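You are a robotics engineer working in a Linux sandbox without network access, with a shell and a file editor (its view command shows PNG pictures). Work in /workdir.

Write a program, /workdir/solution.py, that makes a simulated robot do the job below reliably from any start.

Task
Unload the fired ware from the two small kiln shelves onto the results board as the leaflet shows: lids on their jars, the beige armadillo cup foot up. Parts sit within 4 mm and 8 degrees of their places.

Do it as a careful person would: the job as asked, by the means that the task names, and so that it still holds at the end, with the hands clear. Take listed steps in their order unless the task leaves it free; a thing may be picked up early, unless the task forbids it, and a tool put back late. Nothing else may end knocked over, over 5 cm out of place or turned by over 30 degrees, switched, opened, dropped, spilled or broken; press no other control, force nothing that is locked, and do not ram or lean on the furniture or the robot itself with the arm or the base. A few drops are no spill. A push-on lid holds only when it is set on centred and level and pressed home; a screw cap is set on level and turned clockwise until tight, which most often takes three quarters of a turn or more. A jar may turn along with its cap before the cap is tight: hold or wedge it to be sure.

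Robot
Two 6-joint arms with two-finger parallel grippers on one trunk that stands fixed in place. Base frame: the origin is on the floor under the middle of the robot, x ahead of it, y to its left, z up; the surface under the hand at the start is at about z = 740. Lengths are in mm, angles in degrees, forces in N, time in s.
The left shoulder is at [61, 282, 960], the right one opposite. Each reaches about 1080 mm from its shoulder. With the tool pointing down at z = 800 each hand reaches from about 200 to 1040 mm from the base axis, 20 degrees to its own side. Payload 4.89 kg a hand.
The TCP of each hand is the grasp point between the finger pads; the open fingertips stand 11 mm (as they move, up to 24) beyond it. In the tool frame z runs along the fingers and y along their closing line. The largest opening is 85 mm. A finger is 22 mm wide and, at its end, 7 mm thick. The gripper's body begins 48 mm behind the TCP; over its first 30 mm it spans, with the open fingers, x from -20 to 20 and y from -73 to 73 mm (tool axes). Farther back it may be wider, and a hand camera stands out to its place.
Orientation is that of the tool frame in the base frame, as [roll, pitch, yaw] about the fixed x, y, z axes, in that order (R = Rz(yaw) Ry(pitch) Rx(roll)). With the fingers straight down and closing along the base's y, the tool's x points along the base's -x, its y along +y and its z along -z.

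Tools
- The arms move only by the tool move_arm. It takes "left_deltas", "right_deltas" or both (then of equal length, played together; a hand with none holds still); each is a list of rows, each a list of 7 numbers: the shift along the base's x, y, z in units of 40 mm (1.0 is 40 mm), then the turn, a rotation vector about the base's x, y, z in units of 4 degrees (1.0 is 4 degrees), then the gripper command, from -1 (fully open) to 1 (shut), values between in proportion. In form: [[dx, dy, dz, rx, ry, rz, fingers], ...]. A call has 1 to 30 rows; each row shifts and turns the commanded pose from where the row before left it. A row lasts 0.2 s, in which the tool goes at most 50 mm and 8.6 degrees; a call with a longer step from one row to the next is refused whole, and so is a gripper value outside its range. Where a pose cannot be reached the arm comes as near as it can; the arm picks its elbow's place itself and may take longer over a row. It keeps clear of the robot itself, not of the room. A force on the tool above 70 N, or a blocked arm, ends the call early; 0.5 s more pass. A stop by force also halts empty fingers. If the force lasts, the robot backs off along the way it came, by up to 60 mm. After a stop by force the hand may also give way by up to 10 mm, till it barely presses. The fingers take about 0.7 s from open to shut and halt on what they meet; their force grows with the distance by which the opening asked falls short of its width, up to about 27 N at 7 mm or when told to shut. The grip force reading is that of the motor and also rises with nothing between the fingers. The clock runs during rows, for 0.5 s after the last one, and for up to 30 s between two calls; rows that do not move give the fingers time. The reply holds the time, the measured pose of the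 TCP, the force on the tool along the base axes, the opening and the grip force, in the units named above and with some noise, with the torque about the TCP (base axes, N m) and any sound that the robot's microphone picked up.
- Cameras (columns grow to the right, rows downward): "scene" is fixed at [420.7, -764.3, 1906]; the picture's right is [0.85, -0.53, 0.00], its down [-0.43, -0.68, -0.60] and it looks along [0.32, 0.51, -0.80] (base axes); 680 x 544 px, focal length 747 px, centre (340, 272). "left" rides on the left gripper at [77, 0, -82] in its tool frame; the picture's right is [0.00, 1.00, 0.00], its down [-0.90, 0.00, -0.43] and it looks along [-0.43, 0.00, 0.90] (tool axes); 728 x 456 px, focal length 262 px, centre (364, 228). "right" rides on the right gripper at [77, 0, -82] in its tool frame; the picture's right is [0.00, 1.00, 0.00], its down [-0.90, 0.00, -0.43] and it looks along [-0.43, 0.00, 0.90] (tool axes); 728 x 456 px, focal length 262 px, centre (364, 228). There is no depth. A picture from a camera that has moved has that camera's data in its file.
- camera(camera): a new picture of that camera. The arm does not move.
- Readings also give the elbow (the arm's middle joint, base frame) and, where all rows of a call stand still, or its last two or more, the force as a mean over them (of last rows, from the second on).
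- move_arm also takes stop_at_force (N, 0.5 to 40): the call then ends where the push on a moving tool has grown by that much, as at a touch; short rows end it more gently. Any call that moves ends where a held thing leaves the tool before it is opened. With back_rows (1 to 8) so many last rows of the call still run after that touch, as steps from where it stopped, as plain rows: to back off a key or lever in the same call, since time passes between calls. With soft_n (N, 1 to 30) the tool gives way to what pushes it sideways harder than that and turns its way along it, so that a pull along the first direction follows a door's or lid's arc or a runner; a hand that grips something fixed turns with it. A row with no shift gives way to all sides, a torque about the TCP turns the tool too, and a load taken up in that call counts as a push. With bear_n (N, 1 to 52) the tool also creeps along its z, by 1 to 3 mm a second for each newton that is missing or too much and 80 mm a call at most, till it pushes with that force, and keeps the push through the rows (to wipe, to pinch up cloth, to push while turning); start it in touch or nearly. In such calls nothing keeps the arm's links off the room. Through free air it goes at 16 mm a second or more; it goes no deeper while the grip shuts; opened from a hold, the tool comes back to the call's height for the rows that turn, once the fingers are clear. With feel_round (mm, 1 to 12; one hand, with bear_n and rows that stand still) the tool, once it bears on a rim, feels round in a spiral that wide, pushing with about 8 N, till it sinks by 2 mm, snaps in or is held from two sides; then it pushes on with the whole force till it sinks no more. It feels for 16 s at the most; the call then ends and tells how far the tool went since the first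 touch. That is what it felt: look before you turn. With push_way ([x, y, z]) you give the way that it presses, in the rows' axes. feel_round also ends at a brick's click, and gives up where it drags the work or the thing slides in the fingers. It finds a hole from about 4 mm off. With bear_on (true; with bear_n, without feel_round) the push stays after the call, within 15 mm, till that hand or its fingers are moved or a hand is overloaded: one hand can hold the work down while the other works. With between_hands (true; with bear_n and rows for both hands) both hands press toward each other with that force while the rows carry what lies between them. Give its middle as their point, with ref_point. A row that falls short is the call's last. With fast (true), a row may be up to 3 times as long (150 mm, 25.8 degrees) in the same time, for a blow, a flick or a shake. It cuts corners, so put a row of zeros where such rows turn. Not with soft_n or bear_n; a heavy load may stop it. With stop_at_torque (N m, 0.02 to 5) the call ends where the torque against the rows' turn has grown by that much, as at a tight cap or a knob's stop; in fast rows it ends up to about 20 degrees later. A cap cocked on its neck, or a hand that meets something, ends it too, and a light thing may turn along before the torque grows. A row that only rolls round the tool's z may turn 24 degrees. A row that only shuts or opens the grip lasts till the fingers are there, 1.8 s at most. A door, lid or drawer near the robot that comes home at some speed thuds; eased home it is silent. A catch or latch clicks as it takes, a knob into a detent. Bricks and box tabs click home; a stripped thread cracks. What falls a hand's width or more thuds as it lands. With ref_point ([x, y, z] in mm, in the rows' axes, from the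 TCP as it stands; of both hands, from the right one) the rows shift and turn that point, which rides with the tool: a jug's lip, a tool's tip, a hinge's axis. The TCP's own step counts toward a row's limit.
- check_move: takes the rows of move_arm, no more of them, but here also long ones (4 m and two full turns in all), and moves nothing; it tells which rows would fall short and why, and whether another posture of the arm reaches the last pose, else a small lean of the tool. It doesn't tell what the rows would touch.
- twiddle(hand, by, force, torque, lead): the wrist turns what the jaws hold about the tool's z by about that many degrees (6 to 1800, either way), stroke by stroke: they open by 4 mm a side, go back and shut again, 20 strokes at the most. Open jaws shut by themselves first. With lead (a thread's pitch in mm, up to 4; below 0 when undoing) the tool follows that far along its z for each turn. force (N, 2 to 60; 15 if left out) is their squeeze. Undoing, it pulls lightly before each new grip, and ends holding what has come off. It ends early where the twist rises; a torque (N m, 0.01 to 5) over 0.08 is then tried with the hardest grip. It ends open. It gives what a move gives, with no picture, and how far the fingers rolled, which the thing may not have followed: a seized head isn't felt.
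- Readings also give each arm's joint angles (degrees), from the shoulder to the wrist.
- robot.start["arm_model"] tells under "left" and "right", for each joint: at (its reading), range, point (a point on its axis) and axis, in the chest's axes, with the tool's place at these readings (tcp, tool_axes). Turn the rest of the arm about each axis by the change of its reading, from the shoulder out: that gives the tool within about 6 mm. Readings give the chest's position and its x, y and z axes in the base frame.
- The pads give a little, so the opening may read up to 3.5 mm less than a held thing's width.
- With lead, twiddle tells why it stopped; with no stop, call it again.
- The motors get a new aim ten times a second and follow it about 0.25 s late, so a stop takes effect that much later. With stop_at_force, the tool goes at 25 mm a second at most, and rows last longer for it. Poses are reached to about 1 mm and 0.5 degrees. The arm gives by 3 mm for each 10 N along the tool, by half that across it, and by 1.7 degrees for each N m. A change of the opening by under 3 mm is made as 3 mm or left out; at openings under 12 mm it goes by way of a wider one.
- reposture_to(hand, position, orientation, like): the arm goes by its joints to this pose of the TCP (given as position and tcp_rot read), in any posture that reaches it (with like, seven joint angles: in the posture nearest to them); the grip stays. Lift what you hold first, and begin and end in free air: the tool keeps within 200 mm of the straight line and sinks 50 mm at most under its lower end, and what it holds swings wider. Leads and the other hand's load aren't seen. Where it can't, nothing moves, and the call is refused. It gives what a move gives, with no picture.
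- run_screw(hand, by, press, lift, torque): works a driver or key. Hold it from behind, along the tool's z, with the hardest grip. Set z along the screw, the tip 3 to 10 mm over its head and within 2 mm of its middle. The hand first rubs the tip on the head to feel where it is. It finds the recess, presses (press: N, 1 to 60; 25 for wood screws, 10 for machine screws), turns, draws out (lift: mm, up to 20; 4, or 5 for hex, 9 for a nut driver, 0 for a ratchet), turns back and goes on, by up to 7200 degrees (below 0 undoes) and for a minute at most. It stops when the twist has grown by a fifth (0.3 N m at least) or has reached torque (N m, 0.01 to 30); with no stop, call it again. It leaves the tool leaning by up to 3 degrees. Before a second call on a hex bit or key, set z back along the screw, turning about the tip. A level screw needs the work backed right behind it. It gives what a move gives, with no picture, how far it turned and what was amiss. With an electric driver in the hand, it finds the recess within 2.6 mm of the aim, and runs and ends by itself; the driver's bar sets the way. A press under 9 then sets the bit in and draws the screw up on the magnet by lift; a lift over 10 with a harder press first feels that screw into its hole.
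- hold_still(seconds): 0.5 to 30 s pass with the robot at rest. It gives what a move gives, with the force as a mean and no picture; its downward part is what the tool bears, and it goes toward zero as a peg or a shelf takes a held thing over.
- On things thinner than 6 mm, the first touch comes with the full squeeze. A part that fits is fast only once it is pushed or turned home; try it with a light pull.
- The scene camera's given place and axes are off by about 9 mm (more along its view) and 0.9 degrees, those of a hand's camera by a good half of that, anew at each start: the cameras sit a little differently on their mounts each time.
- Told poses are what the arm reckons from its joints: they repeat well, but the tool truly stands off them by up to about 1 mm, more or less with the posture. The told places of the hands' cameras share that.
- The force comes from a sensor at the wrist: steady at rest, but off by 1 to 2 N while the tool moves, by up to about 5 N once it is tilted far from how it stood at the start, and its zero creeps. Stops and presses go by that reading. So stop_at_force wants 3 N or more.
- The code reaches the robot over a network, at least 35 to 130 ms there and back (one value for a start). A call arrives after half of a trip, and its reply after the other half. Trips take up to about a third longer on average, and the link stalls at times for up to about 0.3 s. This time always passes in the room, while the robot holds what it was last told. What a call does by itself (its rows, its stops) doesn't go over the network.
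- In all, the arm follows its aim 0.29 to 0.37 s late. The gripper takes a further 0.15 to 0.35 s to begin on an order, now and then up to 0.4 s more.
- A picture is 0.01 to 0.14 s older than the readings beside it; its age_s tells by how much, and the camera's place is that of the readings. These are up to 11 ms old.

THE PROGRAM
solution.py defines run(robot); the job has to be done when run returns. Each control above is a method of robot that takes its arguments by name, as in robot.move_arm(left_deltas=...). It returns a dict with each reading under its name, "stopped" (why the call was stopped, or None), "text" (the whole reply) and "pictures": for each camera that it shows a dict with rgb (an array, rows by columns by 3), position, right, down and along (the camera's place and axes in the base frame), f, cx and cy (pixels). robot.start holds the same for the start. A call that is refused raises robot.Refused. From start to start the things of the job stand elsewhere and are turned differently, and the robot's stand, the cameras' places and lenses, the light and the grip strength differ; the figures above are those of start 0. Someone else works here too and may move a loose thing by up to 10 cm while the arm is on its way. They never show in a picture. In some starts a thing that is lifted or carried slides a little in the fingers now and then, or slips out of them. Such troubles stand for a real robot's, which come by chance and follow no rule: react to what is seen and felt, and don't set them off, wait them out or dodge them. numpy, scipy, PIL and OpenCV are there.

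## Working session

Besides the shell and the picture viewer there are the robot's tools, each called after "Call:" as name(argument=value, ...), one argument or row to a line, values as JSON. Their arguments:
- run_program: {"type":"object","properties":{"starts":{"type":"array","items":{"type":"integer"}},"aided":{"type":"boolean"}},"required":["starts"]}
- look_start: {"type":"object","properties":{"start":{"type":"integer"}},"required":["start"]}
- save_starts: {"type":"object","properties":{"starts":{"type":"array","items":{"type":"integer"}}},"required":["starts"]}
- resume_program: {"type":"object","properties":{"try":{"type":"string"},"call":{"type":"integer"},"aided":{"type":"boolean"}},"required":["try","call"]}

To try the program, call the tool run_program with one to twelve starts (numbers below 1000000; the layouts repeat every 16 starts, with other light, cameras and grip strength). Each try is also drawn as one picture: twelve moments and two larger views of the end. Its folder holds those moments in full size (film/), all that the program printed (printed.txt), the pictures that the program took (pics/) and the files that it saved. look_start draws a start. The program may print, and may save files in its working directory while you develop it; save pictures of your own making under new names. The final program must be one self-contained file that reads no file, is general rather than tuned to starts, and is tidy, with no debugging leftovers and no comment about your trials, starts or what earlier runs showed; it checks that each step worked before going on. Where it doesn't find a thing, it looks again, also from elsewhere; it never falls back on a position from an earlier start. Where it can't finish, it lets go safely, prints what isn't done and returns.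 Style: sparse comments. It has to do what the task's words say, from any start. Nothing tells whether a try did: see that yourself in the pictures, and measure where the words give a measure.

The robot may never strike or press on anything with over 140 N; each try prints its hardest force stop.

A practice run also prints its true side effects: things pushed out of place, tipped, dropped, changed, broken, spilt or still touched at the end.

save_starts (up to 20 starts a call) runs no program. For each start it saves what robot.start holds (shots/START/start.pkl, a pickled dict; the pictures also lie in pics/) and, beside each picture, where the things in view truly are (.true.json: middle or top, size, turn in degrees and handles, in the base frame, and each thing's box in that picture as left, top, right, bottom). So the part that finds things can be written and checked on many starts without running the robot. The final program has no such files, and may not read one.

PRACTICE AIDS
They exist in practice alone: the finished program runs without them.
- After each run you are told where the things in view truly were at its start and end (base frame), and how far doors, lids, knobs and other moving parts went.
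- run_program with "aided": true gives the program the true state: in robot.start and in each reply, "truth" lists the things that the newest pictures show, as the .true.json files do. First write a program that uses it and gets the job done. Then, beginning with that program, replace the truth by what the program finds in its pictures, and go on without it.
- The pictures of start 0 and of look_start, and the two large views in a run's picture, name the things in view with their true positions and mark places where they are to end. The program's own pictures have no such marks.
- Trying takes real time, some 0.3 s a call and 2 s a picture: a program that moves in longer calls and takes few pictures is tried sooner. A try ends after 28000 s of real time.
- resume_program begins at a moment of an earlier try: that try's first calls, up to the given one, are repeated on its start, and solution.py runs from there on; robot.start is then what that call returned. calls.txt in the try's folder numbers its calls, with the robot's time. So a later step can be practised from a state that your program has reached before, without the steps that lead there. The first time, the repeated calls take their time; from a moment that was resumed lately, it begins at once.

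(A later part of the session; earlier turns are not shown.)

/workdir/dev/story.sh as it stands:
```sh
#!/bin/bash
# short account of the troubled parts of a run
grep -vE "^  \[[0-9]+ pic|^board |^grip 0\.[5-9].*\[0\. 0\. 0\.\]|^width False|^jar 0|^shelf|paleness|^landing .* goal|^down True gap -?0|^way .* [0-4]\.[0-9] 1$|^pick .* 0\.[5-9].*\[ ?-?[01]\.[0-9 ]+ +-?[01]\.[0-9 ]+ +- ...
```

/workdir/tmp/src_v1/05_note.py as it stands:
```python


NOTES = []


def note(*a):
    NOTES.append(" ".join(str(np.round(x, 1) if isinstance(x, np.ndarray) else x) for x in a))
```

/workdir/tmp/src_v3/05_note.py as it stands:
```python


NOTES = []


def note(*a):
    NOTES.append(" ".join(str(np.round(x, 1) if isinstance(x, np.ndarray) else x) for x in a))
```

```bash
cd /workdir && for s in 2 3 5 6 10; do echo == $s; dev/story.sh 016_start$s | grep -v "^weak" | sed -n '/DROPPED cone pack/,$p' | sed -n '6,17p'; done
```

```text
== 2
SEARCH cone pack [ 722.3 -245.4  865.6]
leads [('0.45', [668.0, -319.0, 752.0]), ('0.45', [668.0, -319.0, 752.0]), ('0.31', [673.0, -317.0, 757.0]), ('0.26', [745.0,
inspect [ 668.  -318.6  751.6]
   hunt cone pack 0.52 [ 673.3 -316.7  764.6] [-0.6 -0.2  0.8]
way cone pack right 5.8 13
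pick cone pack 0.20 [ 679.2 -315.8  757.4] [-0.  -0.8 -0. ]
TROUBLE it is not where it was
===== cone pack 1442.3
SEARCH cone pack [ 679.2 -315.   757.4]
leads [('0.34', [677.0, -316.0, 759.0]), ('0.34', [677.0, -316.0, 759.0]), ('0.33', [766.0, -438.0, 766.0]), ('0.29', [673.0,
inspect [ 677.4 -315.9  758.6]
   hunt cone pack 0.55 [ 673.4 -316.5  764.3] [-0.6 -0.2  0.8]
== 3
SEARCH cone pack [ 682.8 -141.8  865.3]
leads [('0.44', [686.0, -125.0, 762.0]), ('0.34', [686.0, -125.0, 762.0]), ('0.25', [771.0, -273.0, 771.0]), ('0.25', [771.0,
inspect [ 685.5 -125.3  761.7]
inspect [ 771.4 -273.4  771.1]
leads [('0.36', [685.0, -125.0, 762.0]), ('0.28', [686.0, -124.0, 762.0]), ('0.20', [848.0, -201.0, 766.0]), ('0.20', [616.0,
leads [('0.40', [686.0, -123.0, 761.0]), ('0.37', [662.0, -117.0, 762.0]), ('0.37', [662.0, -117.0, 762.0]), ('0.31', [716.0,
inspect [ 662.5 -117.1  761.6]
inspect [716.4 127.  790. ]
leads [('0.38', [776.0, -252.0, 772.0]), ('0.30', [619.0, -407.0, 767.0]), ('0.24', [939.0, -407.0, 777.0]), ('0.18', [619.0,
inspect [ 776.1 -252.   771.7]
inspect [ 618.8 -406.9  766.5]
leads [('0.43', [947.0, -408.0, 755.0]), ('0.43', [947.0, -408.0, 755.0]), ('0.25', [941.0, -294.0, 759.0]), ('0.25', [941.0,
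== 5
SEARCH cone pack [ 764.9 -243.   866.3]
leads [('0.57', [737.0, -309.0, 769.0]), ('0.55', [737.0, -309.0, 771.0]), ('0.55', [737.0, -309.0, 771.0]), ('0.54', [737.0,
inspect [ 737.4 -309.3  768.8]
inspect [ 771.3 -227.6  760.8]
inspect [ 898.  -343.5  745.6]
leads [('0.49', [738.0, -311.0, 773.0]), ('0.33', [747.0, -228.0, 761.0]), ('0.33', [747.0, -228.0, 761.0]), ('0.31', [771.0,
inspect [ 746.5 -227.6  761.3]
leads [('0.37', [771.0, -227.0, 763.0]), ('0.27', [771.0, -227.0, 763.0]), ('0.26', [748.0, 34.0, 773.0]), ('0.26', [748.0, 3
inspect [747.7  34.1 772.6]
   hunt cone pack 0.42 [749.2  59.7 771.4] [ 1.  -0.  -0.1]
   hunt cone pack 0.42 [749.2  59.7 771.4] [ 1.  -0.  -0.1]
leads [('0.18', [950.0, -225.0, 779.0]), ('0.17', [950.0, -224.0, 781.0]), ('0.14', [950.0, -173.0, 777.0]), ('0.13', [952.0,
== 6
SEARCH cone pack [ 731.4 -135.5  865.3]
leads [('0.57', [672.0, -218.0, 776.0]), ('0.57', [672.0, -218.0, 776.0]), ('0.54', [672.0, -218.0, 776.0]), ('0.54', [672.0,
inspect [ 672.1 -217.9  776.1]
   hunt cone pack 0.60 [ 672.1 -217.4  777.5] [-1.  -0.1  0. ]
way cone pack None inf 86
TROUBLE there is no room to grasp it
===== cone pack 987.7
way cone pack None inf 86
TROUBLE there is no room to grasp it
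===== cone pack 1013.4
way cone pack None inf 86
TROUBLE there is no room to grasp it
== 10
SEARCH cone pack [ 746.5 -195.7  865.1]
   hunt cone pack 0.48 [ 746.4 -203.4  771.5] [0. 0. 1.]
leads [('0.58', [746.0, -203.0, 773.0]), ('0.49', [746.0, -203.0, 773.0]), ('0.33', [710.0, -65.0, 750.0]), ('0.33', [710.0, 
inspect [ 746.2 -203.   772.9]
inspect [710.5 -65.4 749.5]
inspect [ 771.8 -333.5  764.3]
leads [('0.49', [721.0, -190.0, 781.0]), ('0.49', [721.0, -190.0, 781.0]), ('0.48', [744.0, -204.0, 776.0]), ('0.38', [747.0,
inspect [ 720.7 -189.6  781.1]
   hunt cone pack 0.41 [ 722.2 -199.   774.3] [-1.   0.1  0.1]
   hunt cone pack 0.41 [ 722.2 -199.   774.3] [-1.   0.1  0.1]
leads [('0.42', [722.0, -199.0, 765.0]), ('0.42', [722.0, -199.0, 765.0]), ('0.41', [747.0, -204.0, 771.0]), ('0.37', [753.0,
inspect [ 752.7 -312.1  743. ]
```

```bash
cd /workdir && ls -la . src dev && wc -l src/*.py && cat dev/build.sh
```

```text
.:
total 120
drwxr-xr-x  9 agent agent  4096 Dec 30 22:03 .
drwxr-xr-x 22 root  root   4096 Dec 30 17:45 ..
drwxr-xr-x  2 agent agent  4096 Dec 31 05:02 dev
drwxr-xr-x  2 agent agent  4096 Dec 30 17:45 pics
drwxr-xr-x 81 agent agent  4096 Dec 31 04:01 runs
drwxr-xr-x 18 agent agent  4096 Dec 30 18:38 shots
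-rw-r--r--  1 agent agent 86006 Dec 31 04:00 solution.py
drwxr-xr-x  2 agent agent  4096 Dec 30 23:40 src
drwxr-xr-x  3 agent agent  4096 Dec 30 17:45 start0
drwxr-xr-x  5 agent agent  4096 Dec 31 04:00 tmp

dev:
total 116
drwxr-xr-x 2 agent agent 4096 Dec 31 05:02 .
drwxr-xr-x 9 agent agent 4096 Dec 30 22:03 ..
-rw-r--r-- 1 agent agent 3938 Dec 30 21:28 ba.py
-rw-r--r-- 1 agent agent 1571 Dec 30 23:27 bench.py
-rw-r--r-- 1 agent agent 2017 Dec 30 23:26 bench_make.py
-rwxr-xr-x 1 agent agent  255 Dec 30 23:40 build.sh
-rw-r--r-- 1 agent agent 1028 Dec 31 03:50 combs.py
-rw-r--r-- 1 agent agent 1621 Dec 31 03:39 combs_make.py
-rw-r--r-- 1 agent agent  132 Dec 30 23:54 ed.py
-rw-r--r-- 1 agent agent 1842 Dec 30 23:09 events.py
-rw-r--r-- 1 agent agent 1162 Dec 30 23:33 final.py
-rw-r--r-- 1 agent agent 3378 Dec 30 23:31 held.py
-rw-r--r-- 1 agent agent  288 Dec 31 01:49 held2.py
-rw-r--r-- 1 agent agent 1567 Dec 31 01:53 held_bench.py
-rw-r--r-- 1 agent agent 1730 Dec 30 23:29 held_make.py
-rw-r--r-- 1 agent agent 1845 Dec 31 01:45 held_make2.py
-rw-r--r-- 1 agent agent 2572 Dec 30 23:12 lib.py
-rw-r--r-- 1 agent agent 3474 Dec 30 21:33 mini.py
-rw-r--r-- 1 agent agent 1600 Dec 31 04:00 rec.py
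-rw-r--r-- 1 agent agent 3031 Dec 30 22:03 refine.py
-rw-r--r-- 1 agent agent 1924 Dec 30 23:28 refine2.py
-rw-r--r-- 1 agent agent 1537 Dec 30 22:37 replay.py
-rw-r--r-- 1 agent agent  630 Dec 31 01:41 scenes.py
-rw-r--r-- 1 agent agent 1554 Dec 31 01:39 slides.py
-rwxr-xr-x 1 agent agent  415 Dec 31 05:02 story.sh
-rw-r--r-- 1 agent agent 1099 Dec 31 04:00 test_drop.py
-rw-r--r-- 1 agent agent  316 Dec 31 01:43 test_leaf.py
-rw-r--r-- 1 agent agent 1374 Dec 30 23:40 test_lid.py
-rw-r--r-- 1 agent agent  792 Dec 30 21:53 util.py

src:
total 104
drwxr-xr-x 2 agent agent  4096 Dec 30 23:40 .
drwxr-xr-x 9 agent agent  4096 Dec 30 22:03 ..
-rw-r--r-- 1 agent agent   124 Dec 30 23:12 05_note.py
-rw-r--r-- 1 agent agent  2241 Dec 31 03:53 10_base.py
-rw-r--r-- 1 agent agent 11160 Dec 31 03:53 20_shapes.py
-rw-r--r-- 1 agent agent  8138 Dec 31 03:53 30_view.py
-rw-r--r-- 1 agent agent  7250 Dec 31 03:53 35_find.py
-rw-r--r-- 1 agent agent  5212 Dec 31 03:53 40_arm.py
-rw-r--r-- 1 agent agent 15706 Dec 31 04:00 50_scene.py
-rw-r--r-- 1 agent agent  6091 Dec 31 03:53 60_plan.py
-rw-r--r-- 1 agent agent 27385 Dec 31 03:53 70_job.py
    7 src/05_note.py
   94 src/10_base.py
  193 src/20_shapes.py
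  169 src/30_view.py
  132 src/35_find.py
  115 src/40_arm.py
  297 src/50_scene.py
  118 src/60_plan.py
  534 src/70_job.py
 1659 total
#!/bin/bash
cd /workdir; cat src/10_base.py src/05_note.py $(ls src/*.py | grep -v -e 05_ -e 10_) "$@" dev/rec.py > solution.py; python3 -c "import ast;ast.parse(open('solution.py').read())"; python3 -m pyflakes solution.py 2>/dev/null; wc -l solution.py
```

```bash
cd /workdir && cat src/10_base.py src/05_note.py src/20_shapes.py src/30_view.py
```

```text
"""Unloads two kiln shelves onto the results board in the order of the leaflet.

Lengths are in mm and angles in degrees. A pose is a pair (position, axes) in the base frame.
"""
from collections import namedtuple
from functools import lru_cache, partial

import cv2
import numpy as np
from scipy.spatial import ConvexHull, cKDTree
from scipy.spatial.transform import Rotation

UP = np.array([0.0, 0.0, 1.0])
SIDE = {"left": 1, "right": -1}
OTHER = {"left": "right", "right": "left"}


class Trouble(Exception):
    """A step did not work out."""


class Slip(Trouble):
    """A held part has left the fingers."""


FAULTS = (Trouble, ValueError, IndexError, cv2.error)


def turn(vector):
    return Rotation.from_rotvec(np.radians(vector)).as_matrix()


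def turn_of(axes):
    return np.degrees(Rotation.from_matrix(axes).as_rotvec())


def yawed(angle):
    c, s = np.cos(np.radians(angle)), np.sin(np.radians(angle))
    return np.array([[c, -s, 0], [s, c, 0], [0, 0, 1]])


def yaw_of(axes):
    return np.degrees(np.arctan2(axes[1, 0], axes[0, 0]))


def wrap(angle):
    return (angle + 180) % 360 - 180


def norm(vectors):
    return np.linalg.norm(vectors, axis=-1)


def angle_between(a, b):
    return np.degrees(np.arctan2(norm(np.cross(a, b)), a @ b))


def swing(a, b):
    """The shortest turn that takes direction a to direction b."""
    axis = np.cross(a, b)
    return axis / (norm(axis) + 1e-12) * angle_between(a, b)


def compose(a, b):
    return a[0] + (a[1] @ b[0][..., None])[..., 0], a[1] @ b[1]


def inverse(pose):
    return -pose[1].T @ pose[0], pose[1].T


def shifted(pose, by):
    return pose[0] + by, pose[1]


def apply(pose, points):
    return points @ np.swapaxes(pose[1], -1, -2) + (pose[0] if pose[0].ndim == 1 else pose[0][:, None])


def stacked(poses):
    return tuple(np.array(column) for column in zip(*poses))


def one_of(poses, index):
    return poses[0][index], poses[1][index]


def attitude(heading, lean):
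    """Tool axes that point down and lean toward the heading, with the camera on the upper side."""
    return yawed(heading) @ turn([0, -lean, 0]) @ np.diag([1.0, -1.0, -1.0])


def grid(*axes):
    return np.stack(np.meshgrid(*axes, indexing="ij"), -1).reshape(-1, len(axes))


NOTES = []


def note(*a):
    NOTES.append(" ".join(str(np.round(x, 1) if isinstance(x, np.ndarray) else x) for x in a))


# The pads meet a shape at this height and width, go up to `depth` past it and stay between `low` and `high`.
Grip = namedtuple("Grip", "height width depth low high cost", defaults=[0])


class Shape:
    """An outline of (radius, height) pairs swept round an axis, or round a small rectangle."""

    def __init__(self, outline, creases, glaze, grips, core=(0, 0), extras=()):
        self.outline = np.array(outline, float)
        self.creases, self.glaze, self.grips = creases, glaze, grips
        self.core = np.array(core, float)
        self.extras = np.array(extras, float).reshape(-1, 3)
        self.radius, self.height = self.outline.max(0)
        self.extent = self.radius + norm(self.core)
        self.middle = UP * self.height / 2
        step = np.roll(self.outline, -1, 0) - self.outline
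        self.normals = np.c_[step[:, 1], -step[:, 0]] / (norm(step)[:, None] + 1e-9)
        angles = np.radians(np.arange(0, 360, 7.5) + 3.75)
        outward = np.c_[np.cos(angles), np.sin(angles)]
        centres = np.sign(outward) * self.core
        if self.core.any():
            stations = []
            for k in range(0, 48, 3):
                if k % 12 == 0:
                    count = int(norm(centres[k] - centres[k - 1]) / 2.5)
                    side = np.round(outward[k])
                    stations += [(c, side) for c in np.linspace(centres[k - 1], centres[k], count)]
                stations.append((centres[k + 1], outward[k + 1]))
            centres, outward = np.array(stations).transpose(1, 0, 2)
        self.centres, self.outward = centres, outward
        self.skin = self.sweep(self.outline)
        radii = self.outline[:, :1]
        self.spaced = (radii > 0) & (np.arange(len(centres)) % np.where(radii + norm(self.core) < 12, 2, 1) == 0)
        dense = [np.linspace(a, a + b, int(norm(b) / 2) + 2)[:-1] for a, b in zip(self.outline, step)]
        self.cloud = np.vstack([self.sweep(np.vstack(dense)).reshape(-1, 3), self.extras])
        self.hull = np.vstack([self.skin[:, ::2].reshape(-1, 3), self.extras])
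        both = [np.round((self.outline * [s, 1] + [40, 5]) * 4).astype(np.int32) for s in (1, -1)]
        solid = np.zeros((400, 320), np.uint8)
        for half in both:
            cv2.fillPoly(solid, [half], 1)
        self.solid = cv2.erode(solid, np.ones((3, 3), np.uint8))[:, 160:] > 0

    def sweep(self, outline):
        flat = self.centres[None] + outline[:, 0, None, None] * self.outward[None]
        return np.dstack([flat, np.broadcast_to(outline[:, 1, None], flat.shape[:2])])

    def fallen(self):
        """The poses in which it may lie on a flat top after a fall."""
        if self.core.any():
            ways = [(turn([angle, 0, 0]), -(self.hull @ turn([angle, 0, 0])[2]).min()) for angle in (90, -90, 125, -125)]
        else:
            section = np.vstack([self.outline, self.outline * [-1, 1]])
            hull, ways = ConvexHull(section), []
            for ends, (r, z, offset) in zip(section[hull.simplices], hull.equations):
                along = (ends - self.middle[1:]) @ [-z, r]
                if r > -0.01 and z > -0.99 and np.ptp(along) > 8 and along.min() < 3 and along.max() > -3:
                    ways.append((turn([0, np.degrees(np.arctan2(r, -z)), 0]), -offset))
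        return [(UP * height - yawed(a) @ axes @ self.middle * [1, 1, 0], yawed(a) @ axes) for axes, height in ways
                for a in range(0, 360 if abs(axes[2, 2]) < 0.99 else 1, 15)]

    def attitudes(self):
        """Axes spread over all the ways in which it may be turned."""
        if self.core.any():
            return [yawed(yaw) @ turn([roll, 0, 0]) for yaw, roll in grid(range(0, 360, 15), range(-135, 181, 45))]
        return [yawed(137.5 * k) @ turn([0, np.degrees(np.arccos(1 - (k + 0.5) / 110)), 0]) for k in range(220)]

    def radial(self, points):
        return norm(np.maximum(abs(points[..., :2]) - self.core, 0))

    def in_sight(self, points, eye):
        ray = (eye - points) / norm(eye - points)[:, None]
        probe = points[:, None] + ray[:, None] * np.arange(2, 2 * self.extent + self.height, 1.5)[:, None]
        r = np.minimum(self.radial(probe) * 4 + 0.5, 159).astype(int)
        z = np.clip((probe[..., 2] + 5) * 4 + 0.5, 0, 399).astype(int)
        return ~self.solid[z, r].any(1)

    def edges(self, eye):
        """Points and tangents of the outline and the creases that show from the eye."""
        ahead = ((eye[:2] - self.centres) * self.outward).sum(1)
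        r, z = self.outline.T[:, :, None]
        facing = self.normals[:, :1] * (ahead - r) + self.normals[:, 1:] * (eye[2] - z)
        front = facing > 0
        before = np.roll(front, 1, 0)
        shown = front != before
        shown[self.creases] = (front | before)[self.creases]
        shown &= self.spaced
        points = [self.skin[shown]]
        along = np.c_[-self.outward[:, 1], self.outward[:, 0], np.zeros(len(ahead))]
        tangents = [along[np.nonzero(shown)[1]]]
        for j, k in zip(*np.nonzero(front[:-1] != np.roll(front, -1, 1)[:-1])):
            after = (k + 1) % len(ahead)
            share = facing[j, k] / (facing[j, k] - facing[j, after])
            low, high = self.skin[j:j + 2, k] * (1 - share) + self.skin[j:j + 2, after] * share
            count = round(norm(high - low) / 3)
            if count and self.normals[j, 0] > 0:
                points.append(low + (high - low) * (np.arange(count)[:, None] + 0.5) / count)
                tangents.append(np.tile((high - low) / norm(high - low), (count, 1)))
        points, tangents = np.vstack(points), np.vstack(tangents)
        seen = self.in_sight(points, eye)
        return points[seen], tangents[seen]

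    def glazed(self, eye):
        """Points of the coloured surface that show from the eye."""
        rows = np.array(self.glaze)
        points = self.sweep((self.outline[rows] + self.outline[rows + 1]) / 2)[:, ::2]
        lean = self.normals[rows]
        normals = np.dstack([lean[:, 0, None, None] * self.outward[None, ::2],
                             np.broadcast_to(lean[:, 1, None], points.shape[:2])])
        points = points[((eye - points) * normals).sum(2) > 0.15 * norm(eye - points)]
        return points[self.in_sight(points, eye)]


JAR = Shape([(0, 0), (21.8, 0), (24.4, 5.1), (26, 12), (27.5, 25), (27, 38), (27, 48.2), (27.1, 54), (24.9, 55.1),
             (22.8, 55), (22.3, 53), (23, 25), (20, 6), (0, 6)], [7, 9], [3, 4, 10, 11, 12],
            [Grip(38, 54.2, 10, 11, 52)])
LID = Shape([(15.3, 0), (20.6, 0), (20.2, 7.6), (27.4, 7.4), (27.8, 12.3), (26.5, 14.4), (19.7, 18.3), (11.4, 20.3),
             (6.7, 21.3), (7.7, 23.9), (10.7, 27.7), (9.8, 30.1), (7.5, 31.5), (0, 31.5), (0, 9), (16.5, 9)],
            [0, 1], [3, 4, 5, 6, 7, 12, 14], [Grip(27.7, 21, 6, 21, 0), Grip(10, 55.4, 6, 2, 31, 6)])
VASE = Shape([(0, 0), (15.4, 0), (20.3, 7), (22.6, 20), (23.1, 30), (21.2, 45), (17, 60), (14.3, 70), (16.7, 80),
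              (15.2, 81.3), (12.2, 81.3), (10.7, 70), (18, 30), (14, 6), (0, 6)], [8], [2, 3, 4, 5, 6, 7, 9],
             [Grip(70, 32.7, 7.5, 11, 0)])
CUP = Shape([(0, 2), (9, 2), (9.7, 0), (12, 0), (14.7, 4.1), (24.3, 10.2), (25.3, 15), (26.4, 25.1), (25.5, 34.9),
             (22.6, 42.5), (22, 44.3), (18.7, 43.8), (17, 41.1), (22, 25), (18, 11), (0, 9)],
            [2, 5, 11], [5, 6, 7, 8, 9, 10], [Grip(25, 57.6, 10, 11, 33.5)],
            extras=[yawed(a) @ [29, 0, z] for a in range(0, 360, 6) for z in (18, 25, 32)])
RING = Shape([(8.4, 2.1), (10.3, 0), (15.1, 0), (17.7, 2.3), (17.9, 12.8), (15.5, 15), (10.2, 15), (8.3, 13.2)],
             [1, 6], [1, 2, 3, 4, 5], [Grip(8.5, 35.6, 6, 3, 12)])
PACK = Shape([(0, 0), (1, 0), (3, 1), (4, 3), (4, 16), (3, 18), (1, 19), (0, 19)], [], [3, 4, 5],
             [Grip(15, 25, 6, 10.5, 0), Grip(14, 65, 8, 9.5, 40, 8)], core=(28.5, 8.5),
             extras=[(-27, 4, 20), (-23, 3.6, 35), (-19, 4, 55), (-7, 0, 20), (-4, 0, 32), (5, 0, 42), (12, 0, 37),
                     (14, -4, 20), (22, -5, 33), (32, -4, 24)])


class Plate:
    """Something flat, known by the circles and rectangles on its face."""

    middle = np.zeros(3)

    def __init__(self, circles, rectangles, slope=0):
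        points, tangents = [], []
        for u, v, z, radius in circles:
            angles = np.linspace(0, 2 * np.pi, int(8 + 1.2 * radius), endpoint=False)
            outward = np.c_[np.cos(angles), np.sin(angles), 0 * angles]
            points.append([u, v, z] + radius * outward)
            tangents.append(np.cross(UP, outward))
        for u, v, half_u, half_v in rectangles:
            corners = [u, v, 0] + np.array([(-1, -1, 0), (1, -1, 0), (1, 1, 0), (-1, 1, 0)]) * [half_u, half_v, 0]
            for a, b in zip(corners, np.roll(corners, -1, 0)):
                points.append(np.linspace(a, b, int(6 + norm(b - a) / 9))[1:-1])
                tangents.append(np.tile((b - a) / norm(b - a), (len(points[-1]), 1)))
        self.points, self.tangents = (np.vstack(rows) @ turn([-slope, 0, 0]) for rows in (points, tangents))
        self.half = np.array(rectangles[0][2:], float)

    def edges(self, eye):
        return self.points, self.tangents


TABLE_TOP, BOARD_TOP, SHELF_TOP, RECESS_DEPTH = 740.0, 762.0, 765.0, 8.0
RECESSES = [(-160, 72, 21.9), (-80, 72, 27.1), (0, 72, 27.1), (80, 72, 27.1), (160, 72, 21.9),
            (-120, -6, 22.95), (-40, -6, 22.95), (40, -6, 22.95), (120, -6, 29.3)]
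PEGS = [(u, -78) for u in (-165, -107, -49, 9)]
PEG_HEIGHT, PEG_RADIUS = 24.0, 7.0
SLOT = (125, -78, 34.6, 14.6)
BOARD = Plate([(u, v, 0, r) for u, v, r in RECESSES] + [(u, v, PEG_HEIGHT, 4.45) for u, v in PEGS],
              [(0, 0, 200, 113), SLOT])
SHELF = Plate([], [(0, 0, 102, 152)])
LEAFLET = Plate([], [(0, 148.5, 210, 148.5)], 60)
LEAFLET_CLOUD = grid(np.arange(-212, 213, 2.0), np.arange(-4, 300, 3.0), [0]) @ turn([-60, 0, 0])

# In the leaflet's order: name, shape, tint (see View.tint) and place on the board (across, along, height).
WARE = [
    ("blue jar", JAR, (-0.11, -0.38, -1.5), (-80, 72, -RECESS_DEPTH)),
    ("black jar", JAR, (0.06, 0.12, -1.95), (0, 72, -RECESS_DEPTH)),
    ("amber jar", JAR, (0.23, 0.72, -1.5), (80, 72, -RECESS_DEPTH)),
    ("blue lid", LID, (-0.17, -0.46, -0.9), "blue jar"),
    ("black lid", LID, (0.06, 0.12, -1.25), "black jar"),
    ("amber lid", LID, (0.19, 0.71, -0.7), "amber jar"),
    ("white vase", VASE, (0.07, 0.17, -0.25), (-160, 72, -RECESS_DEPTH)),
    ("teal vase", VASE, (-0.27, -0.17, -0.6), (160, 72, -RECESS_DEPTH)),
    ("green cup", CUP, (-0.16, 0.13, -0.7), (-120, -6, -RECESS_DEPTH)),
    ("rust cup", CUP, (0.28, 0.44, -1.0), (-40, -6, -RECESS_DEPTH)),
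    ("red cup", CUP, (0.31, 0.28, -0.8), (40, -6, -RECESS_DEPTH)),
    ("beige cup", CUP, (0.06, 0.24, -0.35), (120, -6, CUP.height - RECESS_DEPTH)),
    ("cream ring", RING, (0.04, 0.13, 0.0), (*PEGS[0], 0)),
    ("yellow ring", RING, (0.13, 0.57, -0.35), (*PEGS[1], 0)),
    ("orange ring", RING, (0.37, 0.64, -0.75), (*PEGS[2], 0)),
    ("dark ring", RING, (0.27, 0.37, -1.35), (*PEGS[3], 0)),
    ("cone pack", PACK, (0.18, 0.36, -0.65), (*SLOT[:2], -RECESS_DEPTH)),
]
FOOT_UP = ["beige cup"]
LID_SEAT, SKIRT_RADIUS = 47.5, 20.6


CAMERA_LEAN = 25.44
CAMERA = (np.array([77.0, 0.0, -82.0]), turn([0, -CAMERA_LEAN, 0]) @ yawed(90))
SIGHT = CAMERA[1] @ turn([16, 0, 0]) @ UP
TINT_AXES = np.array([[1, -1, 0], [1, 1, -2], [1, 1, 1]]) / [[2 ** 0.5], [6 ** 0.5], [3]]
BOARD_COLOUR = np.array([0.74, 0.57, 0.39])


def tip_length(width):
    return np.sqrt(57.5 ** 2 - (width / 2 - 5.5) ** 2) - 33


def gripper_blocks(width):
    """Convex blocks of the gripper in the tool frame, each with four corners at either end."""
    y, z = width / 2, tip_length(width)
    knuckle = np.interp(width, [0, 85], [50, 69])
    spans = [((11, y, y + 7.5, z), (11, y, y + 14, z - 9)),
             ((11, y, y + 14, z - 9), (11, y, y + 16, z - 37)),
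             ((13, y, y + 16, z - 37), (19, y, y + 32, z - 46)),
             ((19, y, y + 32, z - 46), (19, 6, knuckle, -78))]
    blocks = []
    for side in (1, -1):
        for ends in spans:
            blocks.append([[(sx * x, side * b, h) for sx in (-1, 1) for b in (inner, outer)]
                           for x, inner, outer, h in ends])
    blocks.append([[(sx * x, sy * b, h) for sx in (-1, 1) for sy in (-1, 1)]
                   for x, b, h in ((30, 18, -62), (37, 30, -80))])
    return np.array(blocks, float)


@lru_cache(None)
def gripper_cloud(width):
    """Points on the gripper, its camera and the wrist behind it, in the tool frame."""
    camera = [[(x, y, z) for x in (40, 108) for y in (-32, 32)] for z in (-62, -120)]
    clouds = [[(42 * np.cos(a), 42 * np.sin(a), z) for a in np.arange(20) * np.pi / 10 for z in range(-200, -79, 12)]]
    for block in [*gripper_blocks(width), np.array(camera, float)]:
        corners = block.reshape(2, 2, 2, 3)
        spacing = 4 if block[..., 2].max() > -5 else 8
        sizes = [norm(np.diff(corners, axis=k)).max() for k in range(3)]
        shares = grid(*[np.linspace(0, 1, int(size / spacing) + 2) for size in sizes])
        weights = [np.c_[1 - share, share] for share in shares[(shares % 1 == 0).any(1)].T]
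        clouds.append(np.einsum("ni,nj,nk,ijkd->nd", *weights, corners))
    return np.vstack(clouds)


class View:
    """A picture from a hand's camera, placed by the hand's pose and the camera's mount."""

    def __init__(self, picture, tool, mount, width, white=np.full(3, 200.0)):
        self.tool, self.width, self.white = tool, width, white
        self.focal = picture["f"]
        self.centre = np.array([picture["cx"], picture["cy"]]) - 0.5
        self.rgb = cv2.GaussianBlur(picture["rgb"].astype(np.float32), (0, 0), 0.7)
        self.tone = 16 * np.sqrt(self.rgb + 4)
        dx, dy = (cv2.Sobel(self.tone, cv2.CV_32F, a, 1 - a, scale=0.125) for a in (1, 0))
        xx, yy, xy = ((a * b).sum(2) for a, b in ((dx, dx), (dy, dy), (dx, dy)))
        tensor = cv2.GaussianBlur(np.dstack([xx - yy, 2 * xy, xx + yy]), (0, 0), 0.6)
        self.grains = {0.0: tensor[..., :2] / (tensor[..., 2:] + 30)}
        self.mount_at(mount)

    def mount_at(self, mount):
        self.eye, self.axes = compose(self.tool, mount)
        self.free = np.ones(self.rgb.shape[:2], np.uint8)
        for block in gripper_blocks(self.width):
            self.cover(self.free, apply(self.tool, block.reshape(-1, 3)), 5)

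    def project(self, points):
        local = (points - self.eye) @ self.axes
        return local[..., :2] / np.maximum(local[..., 2:], 1) * self.focal + self.centre

    def cover(self, mask, points, margin):
        hull = cv2.convexHull(np.clip(self.project(points), -3000, 3000).round().astype(np.int32))
        cv2.fillConvexPoly(mask, hull, 0)
        cv2.polylines(mask, [hull], True, 0, 2 * margin)

    @staticmethod
    def sample(image, pixels, how=cv2.INTER_LINEAR):
        flat = pixels.reshape(-1, 2).astype(np.float32)
        rows = np.pad(flat, ((0, 512 - len(flat) % 512), (0, 0))).reshape(-1, 512, 2)
        values = cv2.remap(image, rows, None, how).reshape(rows.size // 2, -1)[:len(flat)]
        return values.reshape(pixels.shape[:-1] + image.shape[2:])

    def open_at(self, pixels, mask):
        inside = (abs(pixels - self.centre) < self.centre - 4).all(-1)
        return inside & (self.sample(mask, pixels, cv2.INTER_NEAREST) > 0)

    def colours(self, points, mask):
        pixels = self.project(points)
        return self.sample(self.rgb, pixels)[self.open_at(pixels, mask)]

    def tints(self, points, mask):
        """Red against green, yellow against blue, and brightness, as logarithms of the share of white."""
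        return np.log(self.colours(points, mask) / self.white + 0.04) @ TINT_AXES.T

    def trace(self, points, tangents):
        """Pixels of edge points, and the edges' normals there."""
        pixels = self.project(points)
        along = self.project(points + 0.1 * tangents) - pixels
        along /= norm(along)[..., None] + 1e-9
        return pixels, along[..., ::-1] * [1, -1]

    def agreement(self, pixels, normals, blur):
        """From -1 to 1: how far the picture has an edge of that direction at each pixel."""
        x, y = normals[..., 0], normals[..., 1]
        if blur not in self.grains:
            self.grains[blur] = cv2.GaussianBlur(self.grains[0.0], (0, 0), blur)
        grain = self.sample(self.grains[blur], pixels)
        return grain[..., 0] * (x * x - y * y) + grain[..., 1] * 2 * x * y

    def snap(self, points, tangents, reach, mask):
        """For edge points: whether they show, their misses in pixels, and the misses' slopes by position."""
        pixels, normals = self.trace(points, tangents)
        steps = np.arange(-reach - 0.5, reach + 0.6, 0.25)
        line = pixels[:, None] + normals[:, None] * steps[:, None]
        along = (normals[:, ::-1] * [-1, 1])[:, None]
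        tone = sum(self.sample(self.tone, line + k * along) for k in (-1, 0, 1)) / 3
        rise = norm(tone[:, 4:] - tone[:, :-4])
        peak = np.zeros(rise.shape, bool)
        peak[:, 1:-1] = (rise[:, 1:-1] >= rise[:, :-2]) & (rise[:, 1:-1] > rise[:, 2:]) & (rise[:, 1:-1] > 3.5)
        best = (peak * np.sqrt(rise) * np.exp(-(steps[2:-2] / reach) ** 2)).argmax(1)
        good = peak.any(1) & self.open_at(pixels, mask)
        local = (points - self.eye) @ self.axes
        slope = np.c_[normals, -(normals * local[:, :2]).sum(1) / local[:, 2]] * self.focal / local[:, 2:]
        return good, steps[2:-2][best], slope @ self.axes.T


def edges_at(shape, pose, view):
    points, tangents = shape.edges(apply(inverse(pose), view.eye))
    return apply(pose, points), tangents @ pose[1].T


def misses_at(shape, pose, view, mask, reach):
    points, tangents = edges_at(shape, pose, view)
    good, misses, slopes = view.snap(points, tangents, reach, mask)
    return points[good], misses[good], slopes[good]


def motion_slopes(points, slopes, about):
    return np.c_[slopes, np.radians(np.cross(points - about, slopes))]


def moved(pose, step, about):
    axes = turn(step[3:])
    return about + axes @ (pose[0] - about) + step[:3], axes @ pose[1]


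def robust_step(rows, misses, scale, spread, drift):
    """A least-squares step that discounts stray edges and keeps the total drift within its spread."""
    step = np.zeros(len(spread))
    for _ in range(4):
        weights = 1 / (1 + ((misses - rows @ step) / scale) ** 2) / scale ** 2 / 4
        step = np.linalg.solve((rows.T * weights) @ rows + np.diag(spread ** -2.0),
                               (rows.T * weights) @ misses - drift / spread ** 2)
    return step


def fit(shape, pose, sights, spread, reaches=(3, 2, 1.5, 1.5), frame=np.eye(3)):
    """Refines a pose against (view, mask) pairs; spread is its freedom along and about the frame's axes."""
    drift, spread = np.zeros(6), np.array(spread, float)
    into = np.kron(np.eye(2), frame)
    for reach in reaches:
        about = apply(pose, shape.middle)
        found = [misses_at(shape, pose, view, mask, reach) for view, mask in sights]
        points, misses, slopes = (np.concatenate(column) for column in zip(*found))
        step = robust_step(motion_slopes(points, slopes, about) @ into, misses, reach / 3, spread, drift)
        drift += step
        pose = moved(pose, into @ step, about)
    return pose
```

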